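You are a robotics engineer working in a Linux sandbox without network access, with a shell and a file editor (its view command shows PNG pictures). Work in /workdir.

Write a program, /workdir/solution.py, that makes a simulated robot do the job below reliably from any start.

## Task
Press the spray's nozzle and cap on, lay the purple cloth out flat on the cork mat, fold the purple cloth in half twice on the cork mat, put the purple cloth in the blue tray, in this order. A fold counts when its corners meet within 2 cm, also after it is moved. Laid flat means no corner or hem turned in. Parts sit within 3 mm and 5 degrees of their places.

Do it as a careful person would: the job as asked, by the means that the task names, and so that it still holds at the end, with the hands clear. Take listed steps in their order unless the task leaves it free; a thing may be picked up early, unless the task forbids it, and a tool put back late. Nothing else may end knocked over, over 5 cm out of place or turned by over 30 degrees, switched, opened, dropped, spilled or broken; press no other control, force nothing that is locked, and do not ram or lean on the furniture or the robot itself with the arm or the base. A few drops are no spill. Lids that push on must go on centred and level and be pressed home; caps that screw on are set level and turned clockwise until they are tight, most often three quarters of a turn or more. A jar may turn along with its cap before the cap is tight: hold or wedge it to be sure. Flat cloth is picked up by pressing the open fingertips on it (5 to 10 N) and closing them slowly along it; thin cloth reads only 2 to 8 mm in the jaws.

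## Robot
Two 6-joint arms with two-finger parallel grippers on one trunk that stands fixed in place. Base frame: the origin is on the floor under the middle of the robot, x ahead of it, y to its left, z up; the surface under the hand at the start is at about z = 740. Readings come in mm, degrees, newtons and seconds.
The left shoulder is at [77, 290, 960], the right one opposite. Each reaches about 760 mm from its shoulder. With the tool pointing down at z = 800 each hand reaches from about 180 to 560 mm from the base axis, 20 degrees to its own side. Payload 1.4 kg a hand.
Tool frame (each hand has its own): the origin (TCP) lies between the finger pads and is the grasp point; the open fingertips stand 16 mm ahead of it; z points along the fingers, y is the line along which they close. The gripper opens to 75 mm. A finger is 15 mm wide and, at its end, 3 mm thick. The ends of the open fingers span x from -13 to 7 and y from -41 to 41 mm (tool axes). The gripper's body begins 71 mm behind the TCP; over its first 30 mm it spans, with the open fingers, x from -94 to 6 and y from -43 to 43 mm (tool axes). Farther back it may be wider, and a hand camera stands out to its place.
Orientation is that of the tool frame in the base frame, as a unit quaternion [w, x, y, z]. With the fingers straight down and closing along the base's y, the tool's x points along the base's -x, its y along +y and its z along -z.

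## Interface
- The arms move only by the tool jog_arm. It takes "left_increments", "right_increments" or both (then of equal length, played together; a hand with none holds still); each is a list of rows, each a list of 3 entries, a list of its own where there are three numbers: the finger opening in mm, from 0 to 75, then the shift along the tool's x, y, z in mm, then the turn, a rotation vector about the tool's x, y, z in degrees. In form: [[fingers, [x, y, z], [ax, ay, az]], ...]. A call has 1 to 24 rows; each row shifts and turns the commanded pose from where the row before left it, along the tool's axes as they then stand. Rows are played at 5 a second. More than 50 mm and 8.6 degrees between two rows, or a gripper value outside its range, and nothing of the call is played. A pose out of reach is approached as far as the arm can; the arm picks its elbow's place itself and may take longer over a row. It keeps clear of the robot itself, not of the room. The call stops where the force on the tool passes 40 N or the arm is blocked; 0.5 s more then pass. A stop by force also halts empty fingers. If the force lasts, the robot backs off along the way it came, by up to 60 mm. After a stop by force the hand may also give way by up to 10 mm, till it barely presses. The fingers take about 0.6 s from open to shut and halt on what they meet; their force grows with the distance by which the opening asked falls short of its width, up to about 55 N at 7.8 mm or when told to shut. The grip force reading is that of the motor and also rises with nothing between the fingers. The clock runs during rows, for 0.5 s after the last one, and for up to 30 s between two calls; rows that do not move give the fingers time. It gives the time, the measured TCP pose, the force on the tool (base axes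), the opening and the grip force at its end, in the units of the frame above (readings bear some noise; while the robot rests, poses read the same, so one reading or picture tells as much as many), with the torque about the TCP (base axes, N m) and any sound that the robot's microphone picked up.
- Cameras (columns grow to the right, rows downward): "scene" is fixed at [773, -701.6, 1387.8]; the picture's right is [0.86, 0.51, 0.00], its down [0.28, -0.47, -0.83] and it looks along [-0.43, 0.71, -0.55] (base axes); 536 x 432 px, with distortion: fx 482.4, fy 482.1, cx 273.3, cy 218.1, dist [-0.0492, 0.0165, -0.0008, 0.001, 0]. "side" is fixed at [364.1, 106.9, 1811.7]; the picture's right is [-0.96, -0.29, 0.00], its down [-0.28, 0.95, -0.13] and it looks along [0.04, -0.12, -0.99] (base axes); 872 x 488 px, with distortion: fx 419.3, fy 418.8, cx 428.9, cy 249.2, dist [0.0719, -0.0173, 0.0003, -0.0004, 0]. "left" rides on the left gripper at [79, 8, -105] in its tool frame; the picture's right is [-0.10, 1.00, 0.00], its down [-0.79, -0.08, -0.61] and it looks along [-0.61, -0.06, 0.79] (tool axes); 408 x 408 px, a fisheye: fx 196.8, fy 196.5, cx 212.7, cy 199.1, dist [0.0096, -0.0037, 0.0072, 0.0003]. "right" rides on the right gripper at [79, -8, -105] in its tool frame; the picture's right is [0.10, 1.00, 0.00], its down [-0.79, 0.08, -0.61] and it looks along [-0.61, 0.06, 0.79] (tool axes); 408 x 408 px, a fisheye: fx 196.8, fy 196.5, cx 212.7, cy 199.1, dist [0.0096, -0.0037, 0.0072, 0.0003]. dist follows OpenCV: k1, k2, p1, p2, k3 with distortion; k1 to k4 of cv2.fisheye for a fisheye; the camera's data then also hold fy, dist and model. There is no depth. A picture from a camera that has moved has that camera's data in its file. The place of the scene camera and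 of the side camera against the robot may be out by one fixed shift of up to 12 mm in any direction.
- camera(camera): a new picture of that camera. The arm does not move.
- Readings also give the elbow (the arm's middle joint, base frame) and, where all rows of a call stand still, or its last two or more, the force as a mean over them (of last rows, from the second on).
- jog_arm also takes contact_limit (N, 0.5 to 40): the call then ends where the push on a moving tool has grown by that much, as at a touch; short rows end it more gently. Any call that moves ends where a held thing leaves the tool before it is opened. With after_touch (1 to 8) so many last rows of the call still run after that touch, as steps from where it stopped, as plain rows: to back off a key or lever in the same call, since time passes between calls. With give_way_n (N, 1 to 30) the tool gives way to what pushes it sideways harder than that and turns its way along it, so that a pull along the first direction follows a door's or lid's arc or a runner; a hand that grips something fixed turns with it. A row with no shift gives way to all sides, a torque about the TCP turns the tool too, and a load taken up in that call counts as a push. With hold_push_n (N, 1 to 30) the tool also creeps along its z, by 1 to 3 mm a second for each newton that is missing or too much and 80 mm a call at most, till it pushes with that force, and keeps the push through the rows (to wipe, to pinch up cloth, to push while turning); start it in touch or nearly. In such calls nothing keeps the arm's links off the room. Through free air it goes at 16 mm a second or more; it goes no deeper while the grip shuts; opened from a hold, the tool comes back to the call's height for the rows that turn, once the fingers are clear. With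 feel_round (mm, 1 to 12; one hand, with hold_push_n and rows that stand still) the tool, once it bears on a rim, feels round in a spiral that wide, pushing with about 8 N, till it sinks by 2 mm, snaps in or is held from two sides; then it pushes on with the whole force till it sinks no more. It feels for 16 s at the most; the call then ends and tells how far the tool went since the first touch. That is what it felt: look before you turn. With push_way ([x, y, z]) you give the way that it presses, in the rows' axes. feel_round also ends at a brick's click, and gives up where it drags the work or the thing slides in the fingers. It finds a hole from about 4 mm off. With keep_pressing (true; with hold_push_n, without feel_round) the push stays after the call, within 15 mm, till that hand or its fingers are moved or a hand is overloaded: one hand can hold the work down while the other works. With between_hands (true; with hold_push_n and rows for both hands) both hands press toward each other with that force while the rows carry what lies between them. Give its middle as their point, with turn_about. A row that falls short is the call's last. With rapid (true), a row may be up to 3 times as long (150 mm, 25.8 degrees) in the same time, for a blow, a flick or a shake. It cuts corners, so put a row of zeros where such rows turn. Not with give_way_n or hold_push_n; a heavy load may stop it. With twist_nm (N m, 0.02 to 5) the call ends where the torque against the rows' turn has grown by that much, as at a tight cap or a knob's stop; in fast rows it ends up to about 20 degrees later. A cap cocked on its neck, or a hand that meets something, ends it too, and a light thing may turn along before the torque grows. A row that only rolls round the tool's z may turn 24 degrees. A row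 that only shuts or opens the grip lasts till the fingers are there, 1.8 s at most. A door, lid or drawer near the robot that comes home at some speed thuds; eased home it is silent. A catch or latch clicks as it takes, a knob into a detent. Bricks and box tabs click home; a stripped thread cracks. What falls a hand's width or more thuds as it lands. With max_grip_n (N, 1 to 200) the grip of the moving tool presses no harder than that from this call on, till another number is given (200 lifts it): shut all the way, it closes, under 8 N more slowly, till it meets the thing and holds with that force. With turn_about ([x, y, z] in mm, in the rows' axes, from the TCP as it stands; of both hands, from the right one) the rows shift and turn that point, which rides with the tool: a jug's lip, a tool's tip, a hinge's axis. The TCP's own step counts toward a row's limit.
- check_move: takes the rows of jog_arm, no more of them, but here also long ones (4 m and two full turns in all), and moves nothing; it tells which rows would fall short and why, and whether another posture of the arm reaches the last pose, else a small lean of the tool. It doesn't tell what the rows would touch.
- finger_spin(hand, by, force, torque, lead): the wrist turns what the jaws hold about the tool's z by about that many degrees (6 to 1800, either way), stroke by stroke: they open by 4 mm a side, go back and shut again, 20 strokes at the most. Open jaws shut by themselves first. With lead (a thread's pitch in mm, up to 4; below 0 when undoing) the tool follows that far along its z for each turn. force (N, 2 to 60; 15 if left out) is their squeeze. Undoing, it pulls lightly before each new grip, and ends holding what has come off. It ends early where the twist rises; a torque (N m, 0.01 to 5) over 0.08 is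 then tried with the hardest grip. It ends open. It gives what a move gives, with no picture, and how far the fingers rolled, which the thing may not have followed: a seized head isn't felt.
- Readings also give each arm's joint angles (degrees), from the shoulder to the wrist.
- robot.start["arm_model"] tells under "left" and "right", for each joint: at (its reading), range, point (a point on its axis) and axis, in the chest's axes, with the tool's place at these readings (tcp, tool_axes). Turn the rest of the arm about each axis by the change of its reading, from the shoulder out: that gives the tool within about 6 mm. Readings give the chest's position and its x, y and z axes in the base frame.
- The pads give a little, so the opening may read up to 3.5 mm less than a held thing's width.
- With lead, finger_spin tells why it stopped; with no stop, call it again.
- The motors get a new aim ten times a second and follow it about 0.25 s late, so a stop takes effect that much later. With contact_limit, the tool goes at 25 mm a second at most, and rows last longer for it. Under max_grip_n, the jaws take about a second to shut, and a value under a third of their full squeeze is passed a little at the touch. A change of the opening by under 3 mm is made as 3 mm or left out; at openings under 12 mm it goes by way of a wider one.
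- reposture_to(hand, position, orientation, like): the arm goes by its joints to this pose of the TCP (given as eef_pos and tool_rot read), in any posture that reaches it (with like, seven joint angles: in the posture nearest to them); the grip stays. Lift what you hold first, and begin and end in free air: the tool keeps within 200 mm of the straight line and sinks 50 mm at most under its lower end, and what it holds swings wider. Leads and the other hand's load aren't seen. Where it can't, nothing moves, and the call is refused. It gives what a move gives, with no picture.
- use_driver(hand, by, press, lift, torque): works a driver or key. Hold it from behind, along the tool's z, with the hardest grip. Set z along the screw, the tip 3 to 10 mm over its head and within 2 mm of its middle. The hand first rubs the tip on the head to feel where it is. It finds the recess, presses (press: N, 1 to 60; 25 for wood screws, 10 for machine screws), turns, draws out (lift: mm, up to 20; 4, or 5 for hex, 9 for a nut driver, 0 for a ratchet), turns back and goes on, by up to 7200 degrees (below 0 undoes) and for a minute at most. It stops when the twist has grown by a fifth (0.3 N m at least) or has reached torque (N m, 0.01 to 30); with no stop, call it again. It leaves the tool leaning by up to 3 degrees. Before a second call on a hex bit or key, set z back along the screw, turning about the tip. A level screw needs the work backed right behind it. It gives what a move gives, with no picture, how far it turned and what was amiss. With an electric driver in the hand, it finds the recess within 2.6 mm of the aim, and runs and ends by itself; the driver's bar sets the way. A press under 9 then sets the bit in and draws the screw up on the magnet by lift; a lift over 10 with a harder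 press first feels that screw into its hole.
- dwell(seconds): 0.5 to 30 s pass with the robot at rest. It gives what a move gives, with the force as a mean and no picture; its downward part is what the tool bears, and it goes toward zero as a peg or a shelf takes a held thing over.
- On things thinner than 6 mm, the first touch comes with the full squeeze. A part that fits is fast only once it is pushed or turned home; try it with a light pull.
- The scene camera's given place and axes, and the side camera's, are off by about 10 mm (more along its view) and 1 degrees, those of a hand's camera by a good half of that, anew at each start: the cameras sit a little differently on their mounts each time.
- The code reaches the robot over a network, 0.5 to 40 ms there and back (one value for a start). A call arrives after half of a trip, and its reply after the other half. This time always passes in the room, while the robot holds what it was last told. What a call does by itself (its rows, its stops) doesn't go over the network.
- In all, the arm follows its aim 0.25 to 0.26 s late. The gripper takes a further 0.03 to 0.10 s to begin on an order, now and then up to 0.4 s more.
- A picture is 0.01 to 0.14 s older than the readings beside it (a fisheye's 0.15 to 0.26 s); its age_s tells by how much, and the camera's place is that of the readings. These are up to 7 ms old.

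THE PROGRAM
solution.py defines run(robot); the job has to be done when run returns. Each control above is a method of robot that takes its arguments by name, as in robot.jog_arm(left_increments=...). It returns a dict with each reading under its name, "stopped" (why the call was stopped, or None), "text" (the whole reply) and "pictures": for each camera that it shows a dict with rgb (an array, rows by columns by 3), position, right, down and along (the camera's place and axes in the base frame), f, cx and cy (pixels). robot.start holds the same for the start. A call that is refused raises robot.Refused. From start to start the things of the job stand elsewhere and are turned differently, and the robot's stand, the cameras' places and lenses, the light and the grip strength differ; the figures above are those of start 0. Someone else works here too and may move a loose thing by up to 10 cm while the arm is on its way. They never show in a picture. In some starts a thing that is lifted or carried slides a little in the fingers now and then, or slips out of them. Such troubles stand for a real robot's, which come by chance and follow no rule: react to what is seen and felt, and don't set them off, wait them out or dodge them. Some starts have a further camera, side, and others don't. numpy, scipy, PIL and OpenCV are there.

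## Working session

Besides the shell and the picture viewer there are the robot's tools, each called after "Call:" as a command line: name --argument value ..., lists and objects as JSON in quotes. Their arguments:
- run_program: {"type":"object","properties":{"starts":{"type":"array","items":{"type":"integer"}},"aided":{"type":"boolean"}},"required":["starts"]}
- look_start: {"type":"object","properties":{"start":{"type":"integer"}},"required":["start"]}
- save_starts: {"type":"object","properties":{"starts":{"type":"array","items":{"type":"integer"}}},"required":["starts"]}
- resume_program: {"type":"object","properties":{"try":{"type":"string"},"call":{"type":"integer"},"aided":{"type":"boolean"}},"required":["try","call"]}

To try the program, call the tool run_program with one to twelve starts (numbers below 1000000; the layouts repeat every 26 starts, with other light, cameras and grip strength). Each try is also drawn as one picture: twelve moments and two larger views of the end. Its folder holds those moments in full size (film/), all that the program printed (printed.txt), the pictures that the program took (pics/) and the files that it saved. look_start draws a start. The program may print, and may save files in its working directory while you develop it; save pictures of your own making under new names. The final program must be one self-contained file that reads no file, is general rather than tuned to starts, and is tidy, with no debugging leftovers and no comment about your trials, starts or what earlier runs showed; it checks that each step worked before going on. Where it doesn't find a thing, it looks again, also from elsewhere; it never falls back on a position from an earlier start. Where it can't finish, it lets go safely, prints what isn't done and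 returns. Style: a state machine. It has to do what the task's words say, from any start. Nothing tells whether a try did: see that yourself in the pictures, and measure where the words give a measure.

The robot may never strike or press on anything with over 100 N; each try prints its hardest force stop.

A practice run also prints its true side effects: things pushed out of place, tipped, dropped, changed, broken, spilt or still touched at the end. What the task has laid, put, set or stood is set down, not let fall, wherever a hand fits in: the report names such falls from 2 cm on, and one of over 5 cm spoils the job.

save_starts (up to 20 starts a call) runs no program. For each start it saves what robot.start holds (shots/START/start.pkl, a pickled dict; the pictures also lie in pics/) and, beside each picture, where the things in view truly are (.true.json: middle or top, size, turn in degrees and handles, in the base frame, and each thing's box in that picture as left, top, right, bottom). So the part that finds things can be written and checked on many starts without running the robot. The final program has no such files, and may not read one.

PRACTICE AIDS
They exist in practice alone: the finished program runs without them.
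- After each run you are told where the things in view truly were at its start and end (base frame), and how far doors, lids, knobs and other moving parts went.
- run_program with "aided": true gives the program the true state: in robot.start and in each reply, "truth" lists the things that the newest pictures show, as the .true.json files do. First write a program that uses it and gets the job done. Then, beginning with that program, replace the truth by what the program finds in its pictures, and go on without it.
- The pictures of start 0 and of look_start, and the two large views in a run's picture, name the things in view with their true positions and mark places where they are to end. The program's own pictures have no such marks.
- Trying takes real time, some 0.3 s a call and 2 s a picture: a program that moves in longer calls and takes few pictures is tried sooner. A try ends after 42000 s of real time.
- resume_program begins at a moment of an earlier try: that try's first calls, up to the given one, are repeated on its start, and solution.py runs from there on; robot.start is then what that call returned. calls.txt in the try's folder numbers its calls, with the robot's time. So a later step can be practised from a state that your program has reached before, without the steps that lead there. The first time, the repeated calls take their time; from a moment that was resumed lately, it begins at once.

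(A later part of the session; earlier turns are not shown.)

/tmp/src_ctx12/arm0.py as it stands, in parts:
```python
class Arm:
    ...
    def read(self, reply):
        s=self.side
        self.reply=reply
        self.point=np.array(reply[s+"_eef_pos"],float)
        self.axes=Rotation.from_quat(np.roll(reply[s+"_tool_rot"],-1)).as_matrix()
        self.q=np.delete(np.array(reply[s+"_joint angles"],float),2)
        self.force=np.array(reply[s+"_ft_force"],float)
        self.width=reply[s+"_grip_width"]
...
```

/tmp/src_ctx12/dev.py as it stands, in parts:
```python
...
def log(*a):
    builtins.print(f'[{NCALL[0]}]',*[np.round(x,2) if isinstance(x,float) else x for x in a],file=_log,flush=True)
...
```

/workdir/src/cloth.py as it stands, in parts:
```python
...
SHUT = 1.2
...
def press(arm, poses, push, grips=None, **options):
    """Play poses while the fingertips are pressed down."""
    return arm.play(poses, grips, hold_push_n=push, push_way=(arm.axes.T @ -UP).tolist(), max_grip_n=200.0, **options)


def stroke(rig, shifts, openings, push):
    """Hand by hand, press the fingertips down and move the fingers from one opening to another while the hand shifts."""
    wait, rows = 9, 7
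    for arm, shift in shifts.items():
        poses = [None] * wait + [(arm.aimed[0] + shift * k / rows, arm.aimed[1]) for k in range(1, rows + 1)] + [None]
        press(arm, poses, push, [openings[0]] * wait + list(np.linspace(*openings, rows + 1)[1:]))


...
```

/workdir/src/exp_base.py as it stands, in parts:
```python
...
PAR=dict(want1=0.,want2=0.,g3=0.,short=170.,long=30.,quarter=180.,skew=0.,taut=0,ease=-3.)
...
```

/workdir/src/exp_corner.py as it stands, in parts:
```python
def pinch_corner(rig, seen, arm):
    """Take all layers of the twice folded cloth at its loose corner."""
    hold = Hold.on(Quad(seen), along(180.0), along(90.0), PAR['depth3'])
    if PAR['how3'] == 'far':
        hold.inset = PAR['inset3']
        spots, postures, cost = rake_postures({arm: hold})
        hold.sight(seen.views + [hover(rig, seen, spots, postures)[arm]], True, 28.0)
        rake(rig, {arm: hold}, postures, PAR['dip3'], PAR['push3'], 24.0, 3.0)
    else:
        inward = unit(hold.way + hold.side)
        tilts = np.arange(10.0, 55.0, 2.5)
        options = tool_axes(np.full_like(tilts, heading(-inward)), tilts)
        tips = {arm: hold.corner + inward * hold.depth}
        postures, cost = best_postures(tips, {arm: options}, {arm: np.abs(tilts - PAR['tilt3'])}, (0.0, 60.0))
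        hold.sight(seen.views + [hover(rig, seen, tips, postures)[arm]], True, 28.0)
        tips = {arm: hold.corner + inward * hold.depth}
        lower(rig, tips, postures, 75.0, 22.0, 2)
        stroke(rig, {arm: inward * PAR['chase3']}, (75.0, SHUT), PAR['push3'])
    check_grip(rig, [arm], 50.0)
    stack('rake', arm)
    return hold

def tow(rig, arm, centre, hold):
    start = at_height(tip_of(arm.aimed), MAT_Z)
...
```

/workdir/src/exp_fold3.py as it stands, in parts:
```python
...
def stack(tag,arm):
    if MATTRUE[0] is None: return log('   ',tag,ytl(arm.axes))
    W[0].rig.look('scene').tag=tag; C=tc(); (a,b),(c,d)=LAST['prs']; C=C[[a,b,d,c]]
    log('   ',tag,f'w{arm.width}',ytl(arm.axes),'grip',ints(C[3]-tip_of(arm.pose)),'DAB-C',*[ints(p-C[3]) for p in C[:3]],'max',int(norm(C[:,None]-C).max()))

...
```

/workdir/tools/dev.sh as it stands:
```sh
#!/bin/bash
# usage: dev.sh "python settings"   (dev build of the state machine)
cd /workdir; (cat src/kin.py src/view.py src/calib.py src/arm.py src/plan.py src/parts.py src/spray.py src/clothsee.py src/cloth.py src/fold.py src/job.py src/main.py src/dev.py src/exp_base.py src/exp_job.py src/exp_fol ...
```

```bash
cd /workdir && sed -n 262,301p src/fold.py; cat src/exp_base.py src/exp_fold3.py; cat /tmp/s.py
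```

```text
def tow(rig, arm, way, offset):
    """Draw the folded cloth, low and crease first, over the tray's rim, and lay it down inside.

    Held off its middle, it trails at a slant. The hand sets out and arrives along that slant, so that the cloth ends square in the tray."""
    slant = rot(2, -np.degrees(np.arctan2(offset, 62.0)))
    lane, end = slant @ rig.tray.axes[:, 1], rig.tray.centre + rig.tray.axes @ vec(offset - 16.0, 62.0, 0.0)
    start, rim = tip_of(arm.aimed), end - lane * 165.0
    t = np.linspace(0.0, 1.0, 9)[1:, None]
    curve = (1 - t) ** 3 * start + 3 * t * (1 - t) ** 2 * (start + slant @ way * 30.0) + 3 * t ** 2 * (1 - t) * (rim - lane * 60.0) + t ** 3 * rim
    points = [at_height(point, MAT_Z + height) for point, height in zip(curve, PAR['h3'])]
    points += [end - lane * short + UP * height for short, height in PAR['prof3']]
    yaws = heading(np.vstack([slant @ way, np.diff([start] + points, axis=0)]) @ slant) - 90.0
    yaws = ndimage.gaussian_filter1d(yaws, 1.5, mode="nearest")[1:]
    wishes = [leaning(tool_axes(0.7 * yaw, np.clip((norm((point - arm.kin.base)[:2]) - 470.0) / 4.2, 25.0, 52.0)), way, PAR['lean3'])
              for point, yaw in zip(points, yaws)]
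    for part in (slice(0, 4), slice(4, 8), slice(8, 10), slice(10, 12)):
        carry(rig, {arm: points[part]}, {arm: wishes[part]}, 14.0)
        stack('tow', arm)
    let_fall(rig, {arm: rig.tray.axes[:, 1]}, *PAR['fall3'])
    stack('free', arm)


def eye_on(rig, point, bearing, elevation, distance=170.0):
    """A view of a point from as near as a hand's camera gets to a bearing and an elevation, or None."""
    options = []
    for arm in rig.arms:
        mount = arm.model.camera_mount()[0]
        for turn, more, farther in ((0, 0, 0), (-15, 0, 0), (15, 0, 0), (0, 15, 0), (0, 0, 60), (-30, 0, 40), (30, 0, 40), (0, 15, 90)):
            way = along(bearing + turn) * np.cos(np.radians(elevation + more)) + UP * np.sin(np.radians(elevation + more))
            points, sight = point + way * (distance + farther) - POSTURES @ mount, -way @ POSTURES
            cost = strain(arm, points, POSTURES, (0.0, -30.0)) + abs(turn) + more + 0.3 * farther + 0.1 * np.abs(TILTS - 20.0)
            cost += 40.0 * np.abs(sight[:, 1]) + 1000.0 * ((sight[:, 0] < -0.45) | (sight[:, 0] > 0.2) | (sight[:, 2] < 0.7))
            options.append((cost.min(), arm, points[cost.argmin()], POSTURES[cost.argmin()]))
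    cost, arm, *pose = min(options, key=lambda option: option[0])
    if cost > 1000.0:
        return None
    glide(rig, {each: pose if each is arm else home(each) for each in rig.arms}, {arm: [OPEN]})
    return arm.look()
import random
def tc(): return np.array([world(c) for c in T('cloth')['own_corners']])
def yt(A): return int(heading(-A[:,0])),int(round(np.degrees(np.arcsin(-A[2,0]))))
def spy(tag):
    if MATTRUE[0] is None or not globals().get('SPY'): return
    W[0].rig.look('scene').tag=tag; log('   spy',tag,[(int(norm(tc()-tip_of(a.pose)).argmin()),ints(min(tc()-tip_of(a.pose),key=norm)),a.width) for a in W[0].rig.arms],ints(tc()))
LAST={}
import random
def LEAN():
    LAST['lean']=random.choice(globals().get('LEANS',[0.,25.])); return LAST['lean']
def before():
    if MATTRUE[0] is not None: LAST['before']=tc()
def px(plan,p): return tuple(np.int32(np.array(plan.xy.shape[:2])-1-(np.asarray(p)[:2]-plan.low))[::-1].tolist())
def save_top():
    im=LAST['im']; plan=LAST['plan']; c=LAST['c']
    u,v=px(plan,c); u=int(np.clip(u,240,im.shape[1]-240)); v=int(np.clip(v,220,im.shape[0]-220))
    out=im[v-220:v+220,u-240:u+240].copy()
    cv2.putText(out,LAST['text'],(5,432),0,.7,(0,255,255),2); cv2.imwrite(LAST['file'],out)
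def mark(tips,unlike,holds=None):
    for p in tips.values(): cv2.circle(LAST['im'],px(LAST['plan'],p),9,(0,255,0),2)
    LAST['text']+=f' u{unlike:.0f}'+' R'*bool(holds); save_top()
    if MATTRUE[0] is not None: log('   choose'+'R'*bool(holds),round(unlike),[(int(norm(tc()-p).argmin()),int(norm(tc()-p).min())) for p in tips.values()])
def show(o,q,tag):
    plan=o.plan; view=o.views[0]
    im=np.clip(plan.of(view,view.image,745)[::-1,::-1,::-1]*190,0,255).astype(np.uint8).copy()
    for p in o.points[::4]: cv2.circle(im,px(plan,p),0,(0,255,255),-1)
    for k in o.corners: cv2.putText(im,str(int(k.angle)),px(plan,k.point-k.inward*16),0,.55,(255,255,255),1)
    text=f'{tag} a{o.area:.2f}'
    log('   QUAD',tag,'area',round(o.area,3),'sides',q.sides,'gaps',q.gaps,'wob',round(q.wobble,1))
    if MATTRUE[0] is not None:
        C=tc(); t=T('cloth'); text+=f" o{t['lies_open']}"
        for i,p in enumerate(C):
            cv2.circle(im,px(plan,p),4,(0,0,255),-1);cv2.putText(im,f'{i}:{int(p[2]-743)}',px(plan,p+[-16,0,0]),0,.55,(0,0,255),1)
        log('   TRUE',tag,t['lies_open'],'top',t['top_z'],'sides',norm(C-np.roll(C,-1,0)).round(),'z',(C[:,2]-743).round())
        if tag=='fold1' and 'before' in LAST:
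            B=LAST['before']; far=np.argsort(-B[:,0]); prs=[(i,min(far[2:],key=lambda j:abs(B[j,1]-B[i,1]))) for i in sorted(far[:2],key=lambda i:-B[i,1])]
            LAST['m1']=max(norm(C[i]-C[j]) for i,j in prs); LAST['prs']=prs; log('   MISS1',ints(prs),[ints(C[i]-C[j]) for i,j in prs])
            text+=' m'+str([int(norm(C[i]-C[j])) for i,j in prs])
        if tag in('fold2','tray') and 'prs' in LAST:
            (a,b),(c,d)=LAST['prs']; m=int(norm(C[:,None]-C).max())
            log('   MISS2',tag,'max',m,'first',[ints(C[i]-C[j]) for i,j in LAST['prs']],'second',[ints(C[i]-C[j]) for i,j in ((c,a),(d,b))])
            text+=f' m{m}'; LAST['m2']=m
    LAST.update(im=im,plan=plan,text=text,c=o.centre,file=f'top_{NCALL[0]:04d}.png'); save_top()
    for v in o.views: v.tag='survey_'+tag
    closeups(q,tag)
PAR=dict(want1=0.,want2=0.,g3=0.,short=170.,long=30.,quarter=180.,skew=0.,taut=0,ease=-3.)
PROFS=dict(old=[(35.,30.),(0.,14.)],high=[(24.,75.),(7.,32.),(0.,12.)])
BASE=dict(jaws='t',jw=.3,depth=26.,open=44.,prof=PROFS['high'],ease=-3.)
PAR.update(BASE)
def draw(what,good=True):
    c=random.choice; v={}
    if not globals().get('DRAW'): return
    if what=='spread':
        PAR.update(BASE)
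        if good:
            v=dict(c([dict(jaws='t',depth=26.,open=44.),dict(jaws='t',depth=20.,open=36.),dict(jaws='y',depth=24.,open=38.,jw=1.),dict(jaws='r',depth=26.,open=40.,jw=1.)]),p=c(['old','high','high']),ease=c([-8.,-3.]))
            PAR['prof']=PROFS[v['p']]
    if what=='fold1': v=dict(taut=c([0,-3.]),ease=-3.,want1=c([0.,4.]))
    if what=='fold2': v=dict(skew=c([0.,8.,16.]),want2=4.)
    PAR.update(v); log('DRAW',what,v)
def ints(a): return str(np.round(a).astype(int).tolist()).replace(' ','')
def truehalves(arm,way):
    if MATTRUE[0] is None: return ''
    d=tc()-tip_of(arm.pose); return ints(d@way)+ints(d@np.cross(way,UP))
def rel(tag,arms,way,wish):
    if MATTRUE[0] is None or not globals().get('SPY'): return
    v=W[0].rig.look('scene'); v.tag=tag; d=tc()-at_height(np.mean([tip_of(a.pose) for a in arms],0),743)
    log('   ',tag,int(angle_between(arms[0].axes,wish)),'along',ints(d@way),'out',ints(d@np.cross(way,UP)),'z',ints(d[:,2]),'w',[a.width for a in arms])
def closeup(arm,point,yaw,tag):
    pts=at_height(point,787.)+45*np.stack([np.cos(np.radians(YAWS)),np.sin(np.radians(YAWS)),0*YAWS],-1)
    cost=np.abs(wrap(YAWS-yaw))+2*np.abs(TILTS-20)+strain(arm,pts,POSTURES,(0.,60.)); k=cost.argmin()
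    if cost[k]>1000: return log('   no closeup')
    other=[a for a in arm.rig.arms if a is not arm][0]
    glide(arm.rig,{arm:(pts[k]+UP*70,POSTURES[k]),other:home(other)}); arm.move(pts[k],POSTURES[k]); v=arm.look(); v.tag='close_'+tag; arm.shift(UP*70)
def closeups(q,tag):
    rig=W[0].rig
    if not globals().get('CLOSE'): return
    if tag=='fold1' and q.sides.min()<175:
        closeup(rig.left,q.corners[(q.corners@vec(1,1,0)).argmax()],-120,tag); closeup(rig.right,q.corners[(q.corners@vec(1,-1,0)).argmax()],120,tag)
    if tag=='fold2' and q.sides.max()<190:
        closeup(rig.right,q.corners[(q.corners@vec(1,-1,0)).argmax()],120,tag)
def next_variant():
    for i,v in enumerate(globals().get('VARIANTS',[])):
        try: os.mkdir(f'/tmp/var_{TAG}_{i}')
        except FileExistsError: continue
        PAR.update(v); log('VARIANT',v); return
def tag(v,t): v.tag=t

def at_corner(hold, e=None):
    if MATTRUE[0] is None: return ''
    C = tc(); e = hold.corner if e is None else e
    d = np.column_stack([(C - e) @ hold.way, (C - e) @ hold.side, C[:, 2] - e[2]]); return ' '.join(f'{i}:{ints(d[i])}' for i in range(4) if norm(d[i]) < 80)
def ytl(A):
    L=np.degrees(np.arcsin(A[2,1])); return yt(A)+(int(round(L)),)
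def lying(tag, holds, pic=True):
    if MATTRUE[0] is None: return log('   ',tag,*[ytl(a.axes) for a in holds])
    W[0].rig.look('scene').tag = tag
    for a in holds:
        if pic and globals().get('HANDS'): a.glimpse().tag = tag
    log('   ', tag, *[f'{a.side[0]} w{a.width} {ytl(a.axes)} ' + at_corner(h) for a, h in holds.items()])
def held(tag, holds):
    if MATTRUE[0] is None: return log('   ',tag,*[ytl(a.axes) for a in holds],round(gap(*[balls(a,*a.pose) for a in W[0].rig.arms])) if W[0] else '')
    W[0].rig.look('scene').tag = tag
    log('   ', tag, *[f'{a.side[0]} w{a.width} {ytl(a.axes)} ' + at_corner(h, tip_of(a.pose)) for a, h in holds.items()])
def both(tag, arm, hold, goal, wish):
    miss=int(angle_between(arm.axes,wish))
    if MATTRUE[0] is None: return log('   ',tag,ytl(arm.axes),miss)
    W[0].rig.look('scene').tag = tag
    log('   ', tag, f'w{arm.width}', miss, at_corner(hold, tip_of(arm.pose)), '|', at_corner(goal))

def draw(what,*a):
    if not globals().get('DRAW'): return
    v={k:random.choice(o) for k,o in DRAW.get(what,{}).items()}
    if v: PAR.update(v); log('DRAW',what,v)
PAR.update(dips=(1.3,2.4),pushes=(7.,10.),far=430.,overs=(6.,-4.),in3=26.,g3=40.,lean3=0.,fall3=(20.,0.),h3=[22,26,32,42,52,58,58,58],prof3=((110.,58.),(58.,50.),(22.,30.),(0.,14.)),hx=11.,lean1=15.,pre=20.,depth1=21.,depth2=20.,fall2=(20.,30.),
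  arc2=[[(20,65,.98,-5,5,-5),(45,90,.98,-20,10,-10)],[(70,75,.98,-35,15,-15),(90,58,.98,-45,20,-15)],[(110,50,.98,-45,25,-15)],[(130,46,.98,-35,30,-15)],[(150,42,.98,-22,35,-15)],[(168,32,.99,-8,40,-15),(180,14,1.,0,40,-15)]])
def stack(tag,arm):
    if MATTRUE[0] is None: return log('   ',tag,ytl(arm.axes))
    W[0].rig.look('scene').tag=tag; C=tc(); (a,b),(c,d)=LAST['prs']; C=C[[a,b,d,c]]
    log('   ',tag,f'w{arm.width}',ytl(arm.axes),'grip',ints(C[3]-tip_of(arm.pose)),'DAB-C',*[ints(p-C[3]) for p in C[:3]],'max',int(norm(C[:,None]-C).max()))

PAR.update(how3='stroke',more2=2.,fine=(20.,36.),overs=(6.,2.))
def closeups(q,tag):
    rig=W[0].rig
    if not globals().get('CLOSE') or tag=='look': return
    todo=[]
    if tag=='fold1' and q.sides.min()<175: todo=[(vec(1,1,0),45.,55.),(vec(1,-1,0),-45.,55.)]
    if tag in('fold2','tray') and q.sides.max()<200: todo=[(vec(1,-1,0),b,e) for b,e in ((-45.,45.),(-100.,45.),(-70.,75.))]
    for d,b,e in todo:
        p=q.corners[(q.corners@d).argmax()]
        try: v=eye_on(rig,p-10*d,b,e)
        except Failed as x: v=None
        if v is None: log('   no closeup',b,e); continue
        v.tag='close_'+tag; v.mount=(q.corners,p); w=v.origin-p; log('   closeup',tag,int(heading(w)),int(np.degrees(np.arcsin(unit(w)[2]))),int(norm(w)))
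    if todo:
        glide(rig,{a:home(a) for a in rig.arms}); v=rig.look('scene'); v.tag='far_'+tag; v.mount=(q.corners,p)
PAR.update(lean2=40.,sink1=6.)
def arcs(a,b,c): return [[(20,65,a,-5,5,-5),(45,90,a,-20,10,-10)],[(70,75,b,-35,15,-15),(90,58,b,-45,20,-15)],[(110,50,c,-45,25,-15)],[(130,46,c,-35,30,-15)],[(150,42,.98,-22,35,-15)],[(168,32,.99,-8,40,-15),(180,14,1.,0,40,-15)]]
PAR.update(dips=(1.3,1.6),pushes=(7.,20.),leads=(2.,3.),slack=(0.,8.,16.),arc2=arcs(.9,.92,.95))
PAR.update(fall1=(22.,(9.,5.),24.),fall2=(18.,(11.,8.),28.),fall3=(20.,(0.,5.)))
PAR.update(rakefrom=0.,depth0=21.,again=60.,fall0=(22.,(9.,5.),20.),out2=5.,overs=(6.,4.))
exec(open('/workdir/tools/ck.py').read())
import re
ims=[];lab=[]
for r in sys.argv[2:]:
    S,mat=shots(r); k=0
    for v in S:
        if v.tag and re.search(sys.argv[1],v.tag) and not v.fisheye and k<6:
            m=purple(v.image)>.5; b=blobs(m,100)
            if not b: continue
            ys,xs=np.nonzero(b[0]); u,w=int(xs.mean()),int(ys.mean()); h=60
            ims.append(cv2.resize(cv2.copyMakeBorder(v.bgr,h,h,h,h,0)[w:w+2*h,u:u+2*h],None,fx=4,fy=4,interpolation=cv2.INTER_CUBIC)); lab.append(f'{r[-7:]} {v.n} {v.tag}'); k+=1
mont(ims,'view/a.png',6,320,lab)
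```

View /workdir/runs/101_start0/film.png

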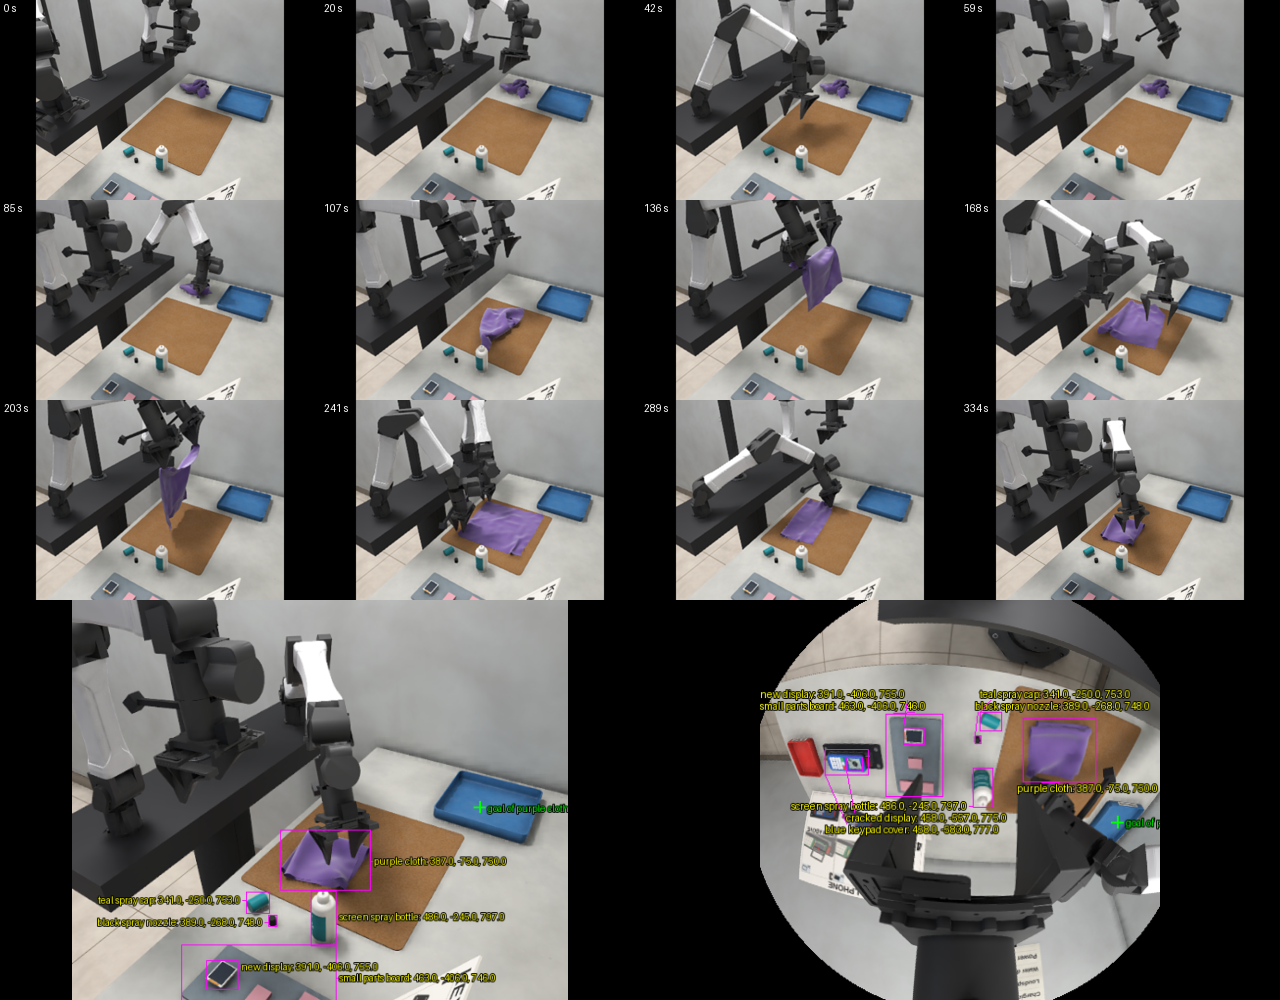

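```bash
cd /workdir && for r in runs/100_start* runs/092_* runs/091_* runs/094_*; do if grep -q "  tow" $r/dev.txt 2>/dev/null; then echo $r; grep -E "MISS2|rake w|  tow|  free" $r/dev.txt | tail -8 | cut -c1-150; fi; done | head -70
```

```text
runs/100_start0
[229]    MISS2 fold2 max 14 first ['[-3,12,7]', '[-11,0,0]'] second ['[-7,-3,-7]', '[1,9,0]']
[244]     rake w6.3 (10, 26, 1) grip [31,-116,-1] DAB-C [9,5,7] [11,-9,0] [11,0,0] max 15
[246]     tow w3.4 (4, 24, -1) grip [19,-117,-28] DAB-C [18,20,5] [18,2,0] [12,0,0] max 27
[248]     tow w3.4 (3, 26, -2) grip [17,-113,-49] DAB-C [18,18,6] [18,1,0] [12,0,0] max 26
[250]     tow w3.4 (1, 26, -1) grip [19,-110,-41] DAB-C [20,19,5] [21,3,0] [15,1,0] max 28
[252]     tow w3.6 (-4, 32, 7) grip [7,-128,-6] DAB-C [22,18,5] [21,2,0] [15,1,0] max 28
[255]     free w30.2 (-5, 33, 9) grip [3,-148,-45] DAB-C [23,17,6] [21,1,0] [16,0,0] max 29
[261]    MISS2 tray max 29 first ['[2,16,6]', '[-16,0,0]'] second ['[-23,-17,-6]', '[-5,-1,0]']
runs/100_start3
[287]    MISS2 fold2 max 19 first ['[-10,6,10]', '[-3,-2,0]'] second ['[3,-12,-15]', '[-4,-4,-5]']
[302]     rake w3.1 (9, 26, 1) grip [39,-120,1] DAB-C [0,18,15] [10,10,6] [3,2,1] max 23
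[304]     tow w3.1 (0, 26, -2) grip [13,-123,-34] DAB-C [6,19,16] [14,9,7] [4,1,0] max 25
[306]     tow w3.1 (0, 25, -1) grip [21,-123,-47] DAB-C [6,18,16] [13,9,5] [3,1,1] max 24
[308]     tow w3.1 (1, 37, -1) grip [39,-115,-37] DAB-C [2,19,16] [10,6,6] [3,1,2] max 24
[310]     tow w3.1 (-29, 40, 17) grip [9,-130,-8] DAB-C [7,20,15] [11,4,5] [3,0,1] max 25
[313]     free w20.2 (-30, 39, 18) grip [6,-141,-49] DAB-C [7,18,16] [11,3,6] [3,0,1] max 25
[319]    MISS2 tray max 25 first ['[-4,15,10]', '[-3,0,-1]'] second ['[-7,-18,-16]', '[-8,-3,-5]']
runs/100_start9
[333]    MISS2 fold2 max 22 first ['[3,4,6]', '[-5,-1,0]'] second ['[-19,-12,-3]', '[-11,-7,3]']
[348]     rake w2.7 (0, 26, 1) grip [41,-126,3] DAB-C [22,17,2] [16,8,-3] [4,1,1] max 27
[350]     tow w2.3 (-20, 28, -2) grip [-35,-129,-25] DAB-C [34,5,0] [17,-2,-3] [5,-2,1] max 34
[352]     tow w2.3 (-10, 43, -1) grip [-5,-131,-35] DAB-C [35,15,-3] [17,2,-4] [4,-1,1] max 38
[354]     tow w2.3 (0, 47, -1) grip [46,-112,-21] DAB-C [26,19,-11] [12,2,-7] [5,1,0] max 34
[356]     tow w2.3 (-10, 51, 7) grip [32,-138,-1] DAB-C [28,24,-4] [15,7,-4] [5,3,-1] max 37
[359]     free w19.5 (-10, 50, 9) grip [36,-146,-35] DAB-C [28,23,-3] [14,7,-3] [5,3,0] max 36
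[365]    MISS2 tray max 36 first ['[14,16,0]', '[-5,-3,0]'] second ['[-28,-23,3]', '[-9,-4,3]']
runs/092_start3
[323]     rake w8.7 (-3, 26, 2) grip [27,-118,0] DAB-C [3,0,15] [-4,-2,13] [6,6,2] max 16
[325]     tow w3.1 (0, 24, -1) grip [13,-121,-27] DAB-C [6,2,14] [0,1,12] [10,9,2] max 16
[327]     tow w3.1 (0, 25, -1) grip [21,-117,-47] DAB-C [7,0,15] [0,-1,12] [10,9,2] max 17
[329]     tow w3.1 (1, 36, -1) grip [30,-112,-35] DAB-C [12,4,20] [5,2,18] [11,12,4] max 23
[331]     tow w3.1 (-29, 40, 16) grip [-3,-127,-6] DAB-C [11,-4,11] [4,-5,10] [15,9,3] max 19
[334]     free w19.9 (-30, 39, 18) grip [0,-136,-40] DAB-C [10,-3,11] [3,-5,10] [14,9,3] max 19
[340]    MISS2 tray max 19 first ['[7,2,1]', '[-14,-9,-3]'] second ['[-10,3,-11]', '[11,14,-7]']
runs/091_start3
[303]    MISS2 fold2 max 17 first ['[6,1,2]', '[-6,-6,-2]'] second ['[-2,0,-16]', '[10,7,-12]']
[320]     tow 2 along [-119,-118,-116,-118] out [9,-3,10,1] z [13,15,3,1] w [3.1]
[322]     tow 2 along [-113,-122,-117,-122] out [50,31,43,35] z [10,13,0,-2] w [3.1]
[324]     tow 8 along [-92,-114,-103,-112] out [81,63,75,71] z [14,15,6,2] w [3.1]
[332]    MISS2 tray max 28 first ['[20,20,-2]', '[-4,-9,-5]'] second ['[-12,-18,-11]', '[12,11,-8]']
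runs/094_start16
[359]    MISS2 fold2 max 31 first ['[-4,28,3]', '[-18,-17,1]'] second ['[-7,-23,-21]', '[7,22,-19]']
[387]     rake w6.0 (2, 12, -3) grip [15,-98,0] DAB-C [12,23,23] [11,-8,15] [17,15,3] max 34
[389]     tow w3.9 (1, 25, 0) grip [16,-101,-36] DAB-C [13,22,22] [11,-7,15] [17,18,2] max 33
[391]     tow w3.9 (0, 26, -1) grip [18,-93,-58] DAB-C [13,16,26] [10,-9,15] [16,19,4] max 33
[393]     tow w3.9 (0, 38, 0) grip [27,-92,-47] DAB-C [13,23,25] [11,-10,14] [16,19,4] max 36
[395]     tow w3.9 (-8, 40, 8) grip [23,-100,-14] DAB-C [13,26,21] [9,-10,14] [16,19,0] max 36
[398]     free w20.0 (-9, 38, 10) grip [25,-115,-61] DAB-C [14,25,20] [10,-10,14] [16,20,-1] max 35
[404]    MISS2 tray max 35 first ['[4,35,6]', '[-16,-20,1]'] second ['[-14,-25,-20]', '[6,30,-15]']
runs/094_start9
[360]    MISS2 fold2 max 26 first ['[-5,15,13]', '[-5,-20,-1]'] second ['[-3,-9,-20]', '[-3,26,-6]']
[386]     rake w3.5 (6, 32, -5) grip [39,-98,-2] DAB-C [1,10,19] [7,-8,4] [5,18,0] max 26
[388]     tow w3.5 (-16, 33, 0) grip [4,-97,-37] DAB-C [7,8,18] [8,-8,2] [11,17,1] max 25
[390]     tow w3.5 (-8, 46, -1) grip [39,-77,-60] DAB-C [-4,-1,18] [4,-9,-2] [5,16,9] max 27
[392]     tow w3.5 (0, 48, -1) grip [57,-73,-46] DAB-C [-10,-3,15] [-5,-21,-2] [-1,19,3] max 40
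[394]     tow w3.5 (-9, 51, 8) grip [52,-90,-12] DAB-C [-8,4,13] [-6,-18,-2] [1,20,0] max 38
[397]     free w20.3 (-11, 51, 9) grip [48,-108,-55] DAB-C [-7,7,12] [-6,-17,-3] [2,20,-1] max 37
[403]    MISS2 tray max 37 first ['[-1,24,15]', '[-2,-20,1]'] second ['[7,-7,-12]', '[8,37,2]']
```

```bash
cd /workdir && cat src/arm.py | sed -n 1,188p
```

```text
# ---------------------------------------------------------------- arms

class Failed(Exception):
    """A step did not work; the message says what was seen or felt."""


class GiveUp(Exception):
    """The job cannot be finished; the message says why."""


def path(start, end, step=30.0, turn=7.0):
    """Evenly spaced poses on the straight way from one pose to another, without the first."""
    spin = to_rotvec(start[1].T @ end[1])
    count = int(np.ceil(max(1.0, norm(end[0] - start[0]) / step, norm(spin) / turn)))
    return [(start[0] + (end[0] - start[0]) * k / count, start[1] @ from_rotvec(spin * k / count))
            for k in range(1, count + 1)]


class Arm:
    """One arm. Its point and axes are the true pose of the tool, as far as the model knows it."""

    LINK_GIVE = vec(0.04, 0.04, 0.05, 0.5, 0.7, 0.7)
    MOTOR_GIVE = vec(0.15, 0.125, 0.125, 1.8, 2.2, 2.5)

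    def __init__(self, rig, side, start):
        self.rig, self.side = rig, side
        self.kin = Kinematics(start["arm_model"][side], start["chest position"])
        self.read(start)
        camera = View(start["pictures"][side])
        point, axes = self.aim = self.kin.forward(self.q)
        self.model = TrueArm(self.kin, (axes.T @ (camera.origin - point), axes.T @ camera.axes))
        self.grip = min(self.width, OPEN)
        self.held, self.unloaded = None, []

    def read(self, reply):
        angles = np.delete(np.array(reply[self.side + "_joint angles"], float), 2)
        self.q = self.kin.inverse(np.array(reply[self.side + "_eef_pos"], float), self.kin.forward(angles)[1])
        if np.abs(self.q - angles).max() > 1.0:
            self.q = angles
        self.width = reply[self.side + "_grip_width"]
        self.force = np.array(reply.get(self.side + "_mean force") or reply[self.side + "_ft_force"], float)

    @property
    def pose(self):
        return self.model.tool(self.q)

    @property
    def point(self):
        return self.pose[0]

    @property
    def axes(self):
        return self.pose[1]

    @property
    def aimed(self):
        """The true pose that the motors are told to hold."""
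        return self.model.tool(self.kin.inverse(*self.aim))

    def resync(self, lost, exact=False):
        """Keep the notion of the commanded pose near the measured one: stops and limits change it."""
        point, axes = self.kin.forward(self.q)
        miss, turn = point - self.aim[0], to_rotvec(self.aim[1].T @ axes)
        share = 1.0 if lost else 0.0 if exact else 1.0 if norm(miss) > 20.0 or norm(turn) > 6.0 else 0.15
        self.aim = self.aim[0] + share * miss, self.aim[1] @ from_rotvec(share * turn)

    def margin(self, point, axes):
        return self.kin.margin(self.model.joints(point, axes))

    def rows(self, poses, grips):
        """Rows that take the commanded pose through true poses, and the commanded pose after each."""
        rows, aims = [], [self.aim]
        for pose, grip in zip(poses, grips):
            point, axes = aims[-1]
            goal = aims[-1] if pose is None else self.kin.forward(self.model.joints(*pose))
            shift, turn = axes.T @ (goal[0] - point), to_rotvec(axes.T @ goal[1])
            shift, turn = shift / max(1.0, norm(shift) / 49.0), turn / max(1.0, norm(turn) / 8.5)
            rows.append([float(np.clip(grip, 0.0, OPEN)), shift.tolist(), turn.tolist()])
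            aims.append((point + axes @ shift, axes @ from_rotvec(turn)))
        return rows, aims[1:]

    def play(self, poses, grips=None, **options):
        return self.rig.play({self: poses}, None if grips is None else {self: grips}, **options)

    def move(self, point, axes=None, step=30.0, grip=None, **options):
        start = self.aimed
        poses = path(start, (np.asarray(point, float), start[1] if axes is None else axes), step)
        return self.play(poses, None if grip is None else [grip] * len(poses), **options)

    def shift(self, by, **options):
        return self.move(self.aimed[0] + by, **options)

    def sink(self, goal, axes, most=3.0, step=2.5, onward=False):
        """Go straight down to a point in short steps, or till the push passes most (N), gives way or something snaps.

        Under a push the soft joints would swing the tool aside, so the command leads against that.
        It starts in free air unless it goes onward from a touch. Returns the push, the height and whether it snapped."""
        self.unloaded = self.unloaded if onward else []
        point, push, peak, snapped = self.point, 3.0 * onward, 0.0, False
        for _ in range(70):
            give = vec(0.0, 0.0, -np.clip(point[2] - goal[2], 0.5, step), 0.0, 0.0, 0.0)
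            if push:
                give = self.kin.deflection(self.q, self.LINK_GIVE + self.MOTOR_GIVE)
                give *= -min(3.0, 4.0 / give[2])
            lean = to_rotvec(axes @ self.axes.T) - self.kin.deflection(self.q, self.LINK_GIVE)[3:] * push
            lean *= 0.25 * (norm(lean) > 1.5)
            aside = at_height(goal - point, 0.0) * (0.8 if push else 0.45)
            aimed = self.aimed
            stopped = self.play([(aimed[0] + give[:3] + aside, from_rotvec(give[3:] + lean) @ aimed[1]), None, None], exact=True)
            recent = self.unloaded[-8:] or [self.force[2]]
            push = self.force[2] - np.median(recent)
            if push < np.clip(np.ptp(recent) + 1.5, 3.0, 6.0):
                self.unloaded.append(self.force[2])
                push = 0.0
            point = self.point + self.kin.deflection(self.q, self.LINK_GIVE)[:3] * push
            peak, snapped = max(peak, push), "snap" in str(self.rig.reply.get("heard"))
            log('      sink', round(push, 1), point - goal, self.force, snapped)
            if snapped or stopped or push > most or peak > max(push + 6.0, 9.0) or point[2] < goal[2] + 0.4:
                break
            if push and norm((point - goal)[:2]) > 7.0:
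                break
        return push, point[2], snapped

    def fingers(self, opening, rows=1, **options):
        openings = np.linspace(min(self.width, OPEN), opening, rows + 1)[1:]
        return self.play([None] * rows, openings, **options)

    def glimpse(self):
        """The hand camera's view, placed by the arm's model alone: best for seeing things against the hand."""
        self.play([None] * 2)
        view = View(self.rig.picture(self.side))
        view.origin, view.axes = self.model.camera(self.q)
        return view

    def look(self):
        """The hand camera's view, placed by the mat. A view from a new posture also refines the model."""
        view = self.glimpse()
        if all(np.abs(pose[0] - self.q).max() > 5.0 for pose in self.model.poses):
            self.model.learn(view, self.q, self.width, self.rig.mat)
        view.origin, view.axes = self.model.camera(self.q)
        self.rig.mat.locate(view, (0.25, 1.5))
        return view


class Rig:
    """The robot: both arms and the fixed cameras."""

    def __init__(self, robot):
        self.robot = robot
        self.left, self.right = self.arms = [Arm(self, side, robot.start) for side in ("left", "right")]
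        self.fixed = {name: None for name in ("scene", "side") if name in robot.start["pictures"]}
        self.mat = self.tray = None
        self.posts = {}

    def picture(self, name):
        return self.robot.camera(camera=name)["pictures"][name]

    def look(self, name):
        """A fixed camera's view, placed by the mat the first time that it shows the mat well."""
        view = View(self.picture(name))
        if self.fixed[name] is not None:
            view.origin, view.axes = self.fixed[name]
        elif self.mat.locate(view, (1.0, 15.0)) is not None:
            self.fixed[name] = view.origin, view.axes
        view.placed = self.fixed[name] is not None
        return view

    def play(self, poses, grips=None, exact=False, **options):
        """Play poses (None: stay) and openings for one arm or both. Returns why it stopped, if it did."""
        grips = grips or {}
        count = max(len(p) for p in poses.values())
        plans = {}
        for arm, way in poses.items():
            openings = list(grips.get(arm, [arm.grip]))
            plans[arm] = arm.rows(list(way) + [None] * (count - len(way)), openings + openings[-1:] * count)
        for first in range(0, count, 24):
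            rows = {arm.side + "_increments": plan[0][first:first + 24] for arm, plan in plans.items()}
            self.reply = self.robot.jog_arm(**rows, **options)
            for arm in self.arms:
                arm.read(self.reply)
            for arm, (played, aims) in plans.items():
                last = min(first + 24, count) - 1
                arm.grip, arm.aim = played[last][0], aims[last]
                arm.resync(bool(self.reply["stopped"]) or "hold_push_n" in options, exact)
            if self.reply["stopped"]:
                return self.reply["stopped"]
        return None
```

```bash
cd /workdir && sed -n 175,322p src/cloth.py
```

```text
    pinch(rig, {arm: tip}, postures, 52.0)
    drape(rig, arm)


class Span:
    """Both hands holding the cloth. A stage is the middle between them, their line's turn from the y axis and their distance."""

    def __init__(self, rig):
        self.rig = rig
        self.first = self.stage()
        self.axes = {arm: rot(2, -self.first[3]) @ arm.axes for arm in rig.arms}

    def stage(self):
        left, right = (tip_of(arm.aimed) for arm in self.rig.arms)
        return np.r_[(left + right) / 2.0, wrap(heading(left - right) - 90.0), norm((left - right)[:2])]

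    def go(self, stages, step=22.0, lean=0.0):
        """Go through stages, leaning the hands about their line by the end."""
        scale = vec(1.0, 1.0, 1.0, 3.0, 1.0)
        way = [stage / scale for stage in waypoints([stage * scale for stage in [self.stage()] + stages])]
        leans = np.linspace(0.0, lean, len(way) + 1)[1:]
        ways = {arm: [w[:3] + arm.kin.sign * w[4] / 2.0 * along(90.0 + w[3]) for w in way] for arm in self.axes}
        wishes = {arm: [rot(2, w[3]) @ rot(1, -more) @ axes for w, more in zip(way, leans)] for arm, axes in self.axes.items()}
        carry(self.rig, ways, wishes, step)

    def tension(self):
        left, right = self.rig.arms
        return float((right.force - left.force) @ unit(left.point - right.point)) / 2.0

    def stretch(self, most):
        """Draw the hands apart till the cloth is taut. Returns their distance."""
        stage, slack = self.stage(), None
        for _ in range(20):
            if stage[4] > most:
                break
            step = 4.0 if slack is not None and self.tension() > slack + 1.0 else 8.0
            out = along(90.0 + stage[3]) * step / 2.0
            self.rig.play({arm: [(arm.aimed[0] + arm.kin.sign * out, arm.aimed[1]), None, None] for arm in self.axes}, exact=True)
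            stage = self.stage()
            slack = min(self.tension(), 1.5) if slack is None else slack
            if self.tension() > slack + 2.5:
                break
        log('   tension', round(self.tension(), 1), round(norm(tip_of(self.rig.left.pose) - tip_of(self.rig.right.pose))), round(stage[4]))
        return stage[4] + PAR['ease']


def hem_cost(seen, first, second):
    """How little the outline from one corner to another looks like a whole hem with clean corners."""
    chord = second.point - first.point
    stretch = seen.stretch(first.index, first.index + (second.index - first.index) % len(seen.points))
    bend = np.abs(np.cross(stretch - first.point, unit(chord))[:, 2]).max()
    length = 0.5 * max(SIDE - 6.0 - norm(chord), 0.0) + 1.5 * max(norm(chord) - SIDE - 6.0, 0.0)
    return length + 0.6 * bend + sum(0.3 * max(90.0 - c.angle, 0.0) + 0.6 * max(c.angle - 92.0, 0.0) for c in (first, second))


def grip_spot(corner, depth):
    return corner.point + corner.inward * depth, np.cross(UP, corner.inward)


def edge_holds(rig, ends, turn, toward):
    """Holds at two corners: on the edge between them if the cloth is to be laid toward the robot, else on the edges beside it."""
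    holds = {}
    for arm, corner in zip(rig.arms, ends):
        side, other = sorted(corner.sides, key=lambda side: side @ along(turn + 90.0) * arm.kin.sign, reverse=not toward)
        hold = holds[arm] = Hold(corner.point, unit(other - (other @ side) * side), side, PAR['depth0'])
        hold.inset, hold.turn = hold.inset + hold.depth * np.tan(np.radians(np.clip(90.0 - corner.angle, 0.0, 35.0))), turn
    return holds


def choose_grips(rig, seen, corners, last, depth, by_edges):
    """The two corners to spread the cloth from, other than those held last: spots, postures and, if edges can be raked, holds."""
    pairs = [(hem_cost(seen, a, b) + PAR['again'] * all(any(norm((c.point - p)[:2]) < 65.0 for p in last) for c in (a, b)), a, b)
             for a in corners for b in corners if norm(a.point - b.point) > 150.0]
    options = []
    for unlike, *pair in sorted(pairs, key=lambda pair: pair[0])[:5]:
        for ends in (pair, pair[::-1]):
            turn = wrap(heading(ends[0].point - ends[1].point) - 90.0)
            if abs(turn) > 115.0:
                continue
            toward = (seen.centre - ends[0].point) @ along(turn) > 0.0
            spots = {arm: grip_spot(corner, depth) for arm, corner in zip(rig.arms, ends)}
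            ways = [({arm: spot[0] for arm, spot in spots.items()}, *pinch_postures(spots, 0.3), None)]
            if by_edges:
                holds = edge_holds(rig, ends, turn, toward)
                ways.append((*rake_postures(holds), holds))
            for tips, postures, cost, holds in ways:
                if cost < 1000.0:
                    pinched = (12.0 + 25.0 * (seen.area > 0.8)) * by_edges + 6.0 * toward
                    options.append((unlike + 0.06 * cost + 0.1 * abs(turn) + pinched * (holds is None), unlike, tips, postures, holds))
    return min(options, key=lambda option: option[0])[1:] if options else None


def spread(rig, seen):
    """Hang the cloth taut between both hands and lay it on the mat, the held edge leading.

    Returns the way along x that it was laid, and whether the jaws could be levelled at the end."""
    def stage(x, z):
        return vec(x, place[1], MAT_Z + z, 0.0, width)

    span, place = Span(rig), work_place(rig)
    first = span.first
    way = -np.sign((seen.centre - first[:3]) @ along(first[3]))
    end = place[0] + way * 112.0
    start = np.clip(end - way * 390.0, 240.0, 710.0)
    width = first[4]
    span.go([first + vec(0.0, 0.0, 110.0, 0.0, 0.0), stage(np.clip(first[0], 380.0, 500.0), 320.0)], 30.0)
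    width = span.stretch(330.0)
    span.go([stage(start, 315.0)], 30.0)
    spy('hang')
    level = max(abs(end - start) - 275.0, 71.0)
    span.go([stage(start + way * 70.0, 240.0), stage(start + way * level, 240.0)] + [stage(end - way * back, z) for back, z in PAR['prof']])
    tips = {arm: tip_of(arm.aimed) for arm in rig.arms}
    costs = {arm: angle_between(POSTURES, span.axes[arm]) + angle_between(POSTURES, arm.axes)
             + strain(arm, *tip_pose(tip, halfway(POSTURES, arm.axes)), spare=-5.0) for arm, tip in tips.items()}
    postures, cost = best_postures(tips, dict.fromkeys(tips, POSTURES), costs)
    log('   laid', way, first[3], first[4], width, [(yt(span.axes[a]), ytl(a.axes), yt(postures[a])) for a in tips], round(cost))
    if cost < 1000.0:
        rig.play({arm: path(arm.aimed, tip_pose(tip, postures[arm])) for arm, tip in tips.items()})
    spy('laid')
    return way, cost < 1000.0


def spread_by_edges(rig, seen, holds):
    """Spread the cloth from two raked corners. Returns where they end."""
    take(rig, seen, holds)
    signs = {arm: -np.sign(arm.axes[:, 1] @ hold.way) for arm, hold in holds.items()}
    spread(rig, seen)
    ends = [tip_of(arm.pose) for arm in holds]
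    let_fall(rig, {arm: unit(at_height(arm.axes[:, 1], 0.0)) * sign for arm, sign in signs.items()}, *PAR['fall0'])
    return ends


def spread_by_pinches(rig, seen, tips, postures, opening):
    """Spread the cloth from two pinched corners, and smooth the pinches out. Returns where they end."""
    def gathered(axes, line):
        return 0.5 * opening * abs(axes[:, 1] @ line) * line

    hover(rig, seen, tips, postures)
    line = unit(tips[rig.left] - tips[rig.right])
    pinch(rig, tips, postures, opening, {arm: -arm.kin.sign * gathered(postures[arm], line) - UP for arm in tips})
    way, level = spread(rig, seen)
    if not level:
        release(rig, rig.arms)
        return []
    stroke(rig, {arm: arm.kin.sign * gathered(arm.axes, along(90.0)) + way * gathered(arm.axes, along(0.0)) for arm in tips}, (SHUT, opening), 4.0)
    ends = [tip_of(arm.pose) for arm in tips]
    rise(rig, rig.arms)
    return ends
```

```bash
cd /workdir && python3 - <<'E'
s=open('src/exp_corner.py').read()
s=s.replace("""        stroke(rig, {arm: inward * PAR['chase3']}, (75.0, SHUT), PAR['push3'])
""","""        stroke(rig, {arm: inward * PAR['chase3']}, (75.0, SHUT), PAR['push3'])
        for _ in range(3):
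            if rig.reply['stopped']:
                log('   again', arm.width); stack('rake0', arm)
                press(arm, [None] * 9, PAR['push3'], [arm.width] * 3 + list(np.linspace(arm.width, SHUT, 5)[1:]))
""")
open('src/exp_corner.py','w').write(s)
E
EXTRA=src/exp_corner.py tools/dev.sh "NOSPRAY=1;NOREC=1;TMAX=900;STOP=('finish','open_square','look_at_cloth');PAR.update(quarter=220);TAG='r102';VARIANTS=[dict(),dict(how3='far',depth3=40.,push3=20.,inset3=36.)]" && grep -n "next_variant" src/exp_job.py
```

```text
16:    state=getattr(job,name); next_variant()
```

Call:
resume_program --try "100_start0" --call 230 --aided true

```text
start 0: the program ran to its end; ended at 364 s after 33 calls; force stops 0; side effects: none; picture: runs/102_start0/film.png
truly, at the start (base frame, mm): screen spray bottle middle [486.0, -245.0, 797.0], turned -74.0 degrees; black spray nozzle middle [389.0, -268.0, 748.0], turned 77.0 degrees; teal spray cap middle [341.0, -250.0, 753.0], turned 71.0 degrees; purple cloth middle [371.0, 322.0, 759.0], its own corners [[451.0, 321.0, 743.0], [423.0, 248.0, 741.0], [302.0, 335.0, 741.0], [381.0, 419.0, 741.0]], 24% lying open; cork mat top [438.0, -20.0, 743.0], turned -90.0 degrees; blue tray top [633.0, 310.0, 744.0], turned -90.0 degrees; new display middle [391.0, -406.0, 755.0], turned -90.0 degrees; cracked display middle [458.0, -557.0, 775.0], turned -90.0 degrees; blue keypad cover middle [458.0, -583.0, 777.0], turned -90.0 degrees; small parts board middle [463.0, -406.0, 746.0], turned -90.0 degrees; red scrap tray middle [463.0, -751.0, 752.0], turned -90.0 degrees
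truly, at the end (base frame, mm): screen spray bottle middle [486.0, -245.0, 797.0], turned -74.0 degrees; black spray nozzle middle [389.0, -268.0, 748.0], turned 77.0 degrees; teal spray cap middle [341.0, -250.0, 753.0], turned 71.0 degrees; purple cloth middle [610.0, 289.0, 758.0], its own corners [[686.0, 382.0, 767.0], [582.0, 174.0, 741.0], [699.0, 360.0, 750.0], [695.0, 377.0, 756.0]], 24% lying open; cork mat top [438.0, -20.0, 743.0], turned -90.0 degrees; blue tray top [633.0, 310.0, 744.0], turned -90.0 degrees; blue tray middle [633.0, 310.0, 755.0], turned -90.0 degrees; new display middle [391.0, -406.0, 755.0], turned -90.0 degrees; small parts board middle [463.0, -406.0, 746.0], turned -90.0 degrees; cracked display middle [458.0, -557.0, 775.0], turned -90.0 degrees; blue keypad cover middle [458.0, -583.0, 777.0], turned -90.0 degrees
```

Call:
resume_program --try "100_start0" --call 230 --aided true

```text
start 0: the program ran to its end; ended at 353 s after 33 calls; force stops 0; side effects: none; picture: runs/103_start0/film.png
truly, at the start (base frame, mm): screen spray bottle middle [486.0, -245.0, 797.0], turned -74.0 degrees; black spray nozzle middle [389.0, -268.0, 748.0], turned 77.0 degrees; teal spray cap middle [341.0, -250.0, 753.0], turned 71.0 degrees; purple cloth middle [371.0, 322.0, 759.0], its own corners [[451.0, 321.0, 743.0], [423.0, 248.0, 741.0], [302.0, 335.0, 741.0], [381.0, 419.0, 741.0]], 24% lying open; cork mat top [438.0, -20.0, 743.0], turned -90.0 degrees; blue tray top [633.0, 310.0, 744.0], turned -90.0 degrees; new display middle [391.0, -406.0, 755.0], turned -90.0 degrees; cracked display middle [458.0, -557.0, 775.0], turned -90.0 degrees; blue keypad cover middle [458.0, -583.0, 777.0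], turned -90.0 degrees; small parts board middle [463.0, -406.0, 746.0], turned -90.0 degrees; red scrap tray middle [463.0, -751.0, 752.0], turned -90.0 degrees
truly, at the end (base frame, mm): screen spray bottle middle [486.0, -245.0, 797.0], turned -74.0 degrees; black spray nozzle middle [389.0, -268.0, 748.0], turned 77.0 degrees; teal spray cap middle [341.0, -250.0, 753.0], turned 71.0 degrees; purple cloth middle [619.0, 276.0, 755.0], its own corners [[678.0, 362.0, 779.0], [567.0, 199.0, 741.0], [703.0, 358.0, 745.0], [706.0, 362.0, 745.0]], 32% lying open; cork mat top [438.0, -20.0, 743.0], turned -90.0 degrees; blue tray top [633.0, 310.0, 744.0], turned -90.0 degrees; blue tray middle [633.0, 310.0, 755.0], turned -90.0 degrees; new display middle [391.0, -406.0, 755.0], turned -90.0 degrees; small parts board middle [463.0, -406.0, 746.0], turned -90.0 degrees; cracked display middle [458.0, -557.0, 775.0], turned -90.0 degrees; blue keypad cover middle [458.0, -583.0, 777.0], turned -90.0 degrees
```

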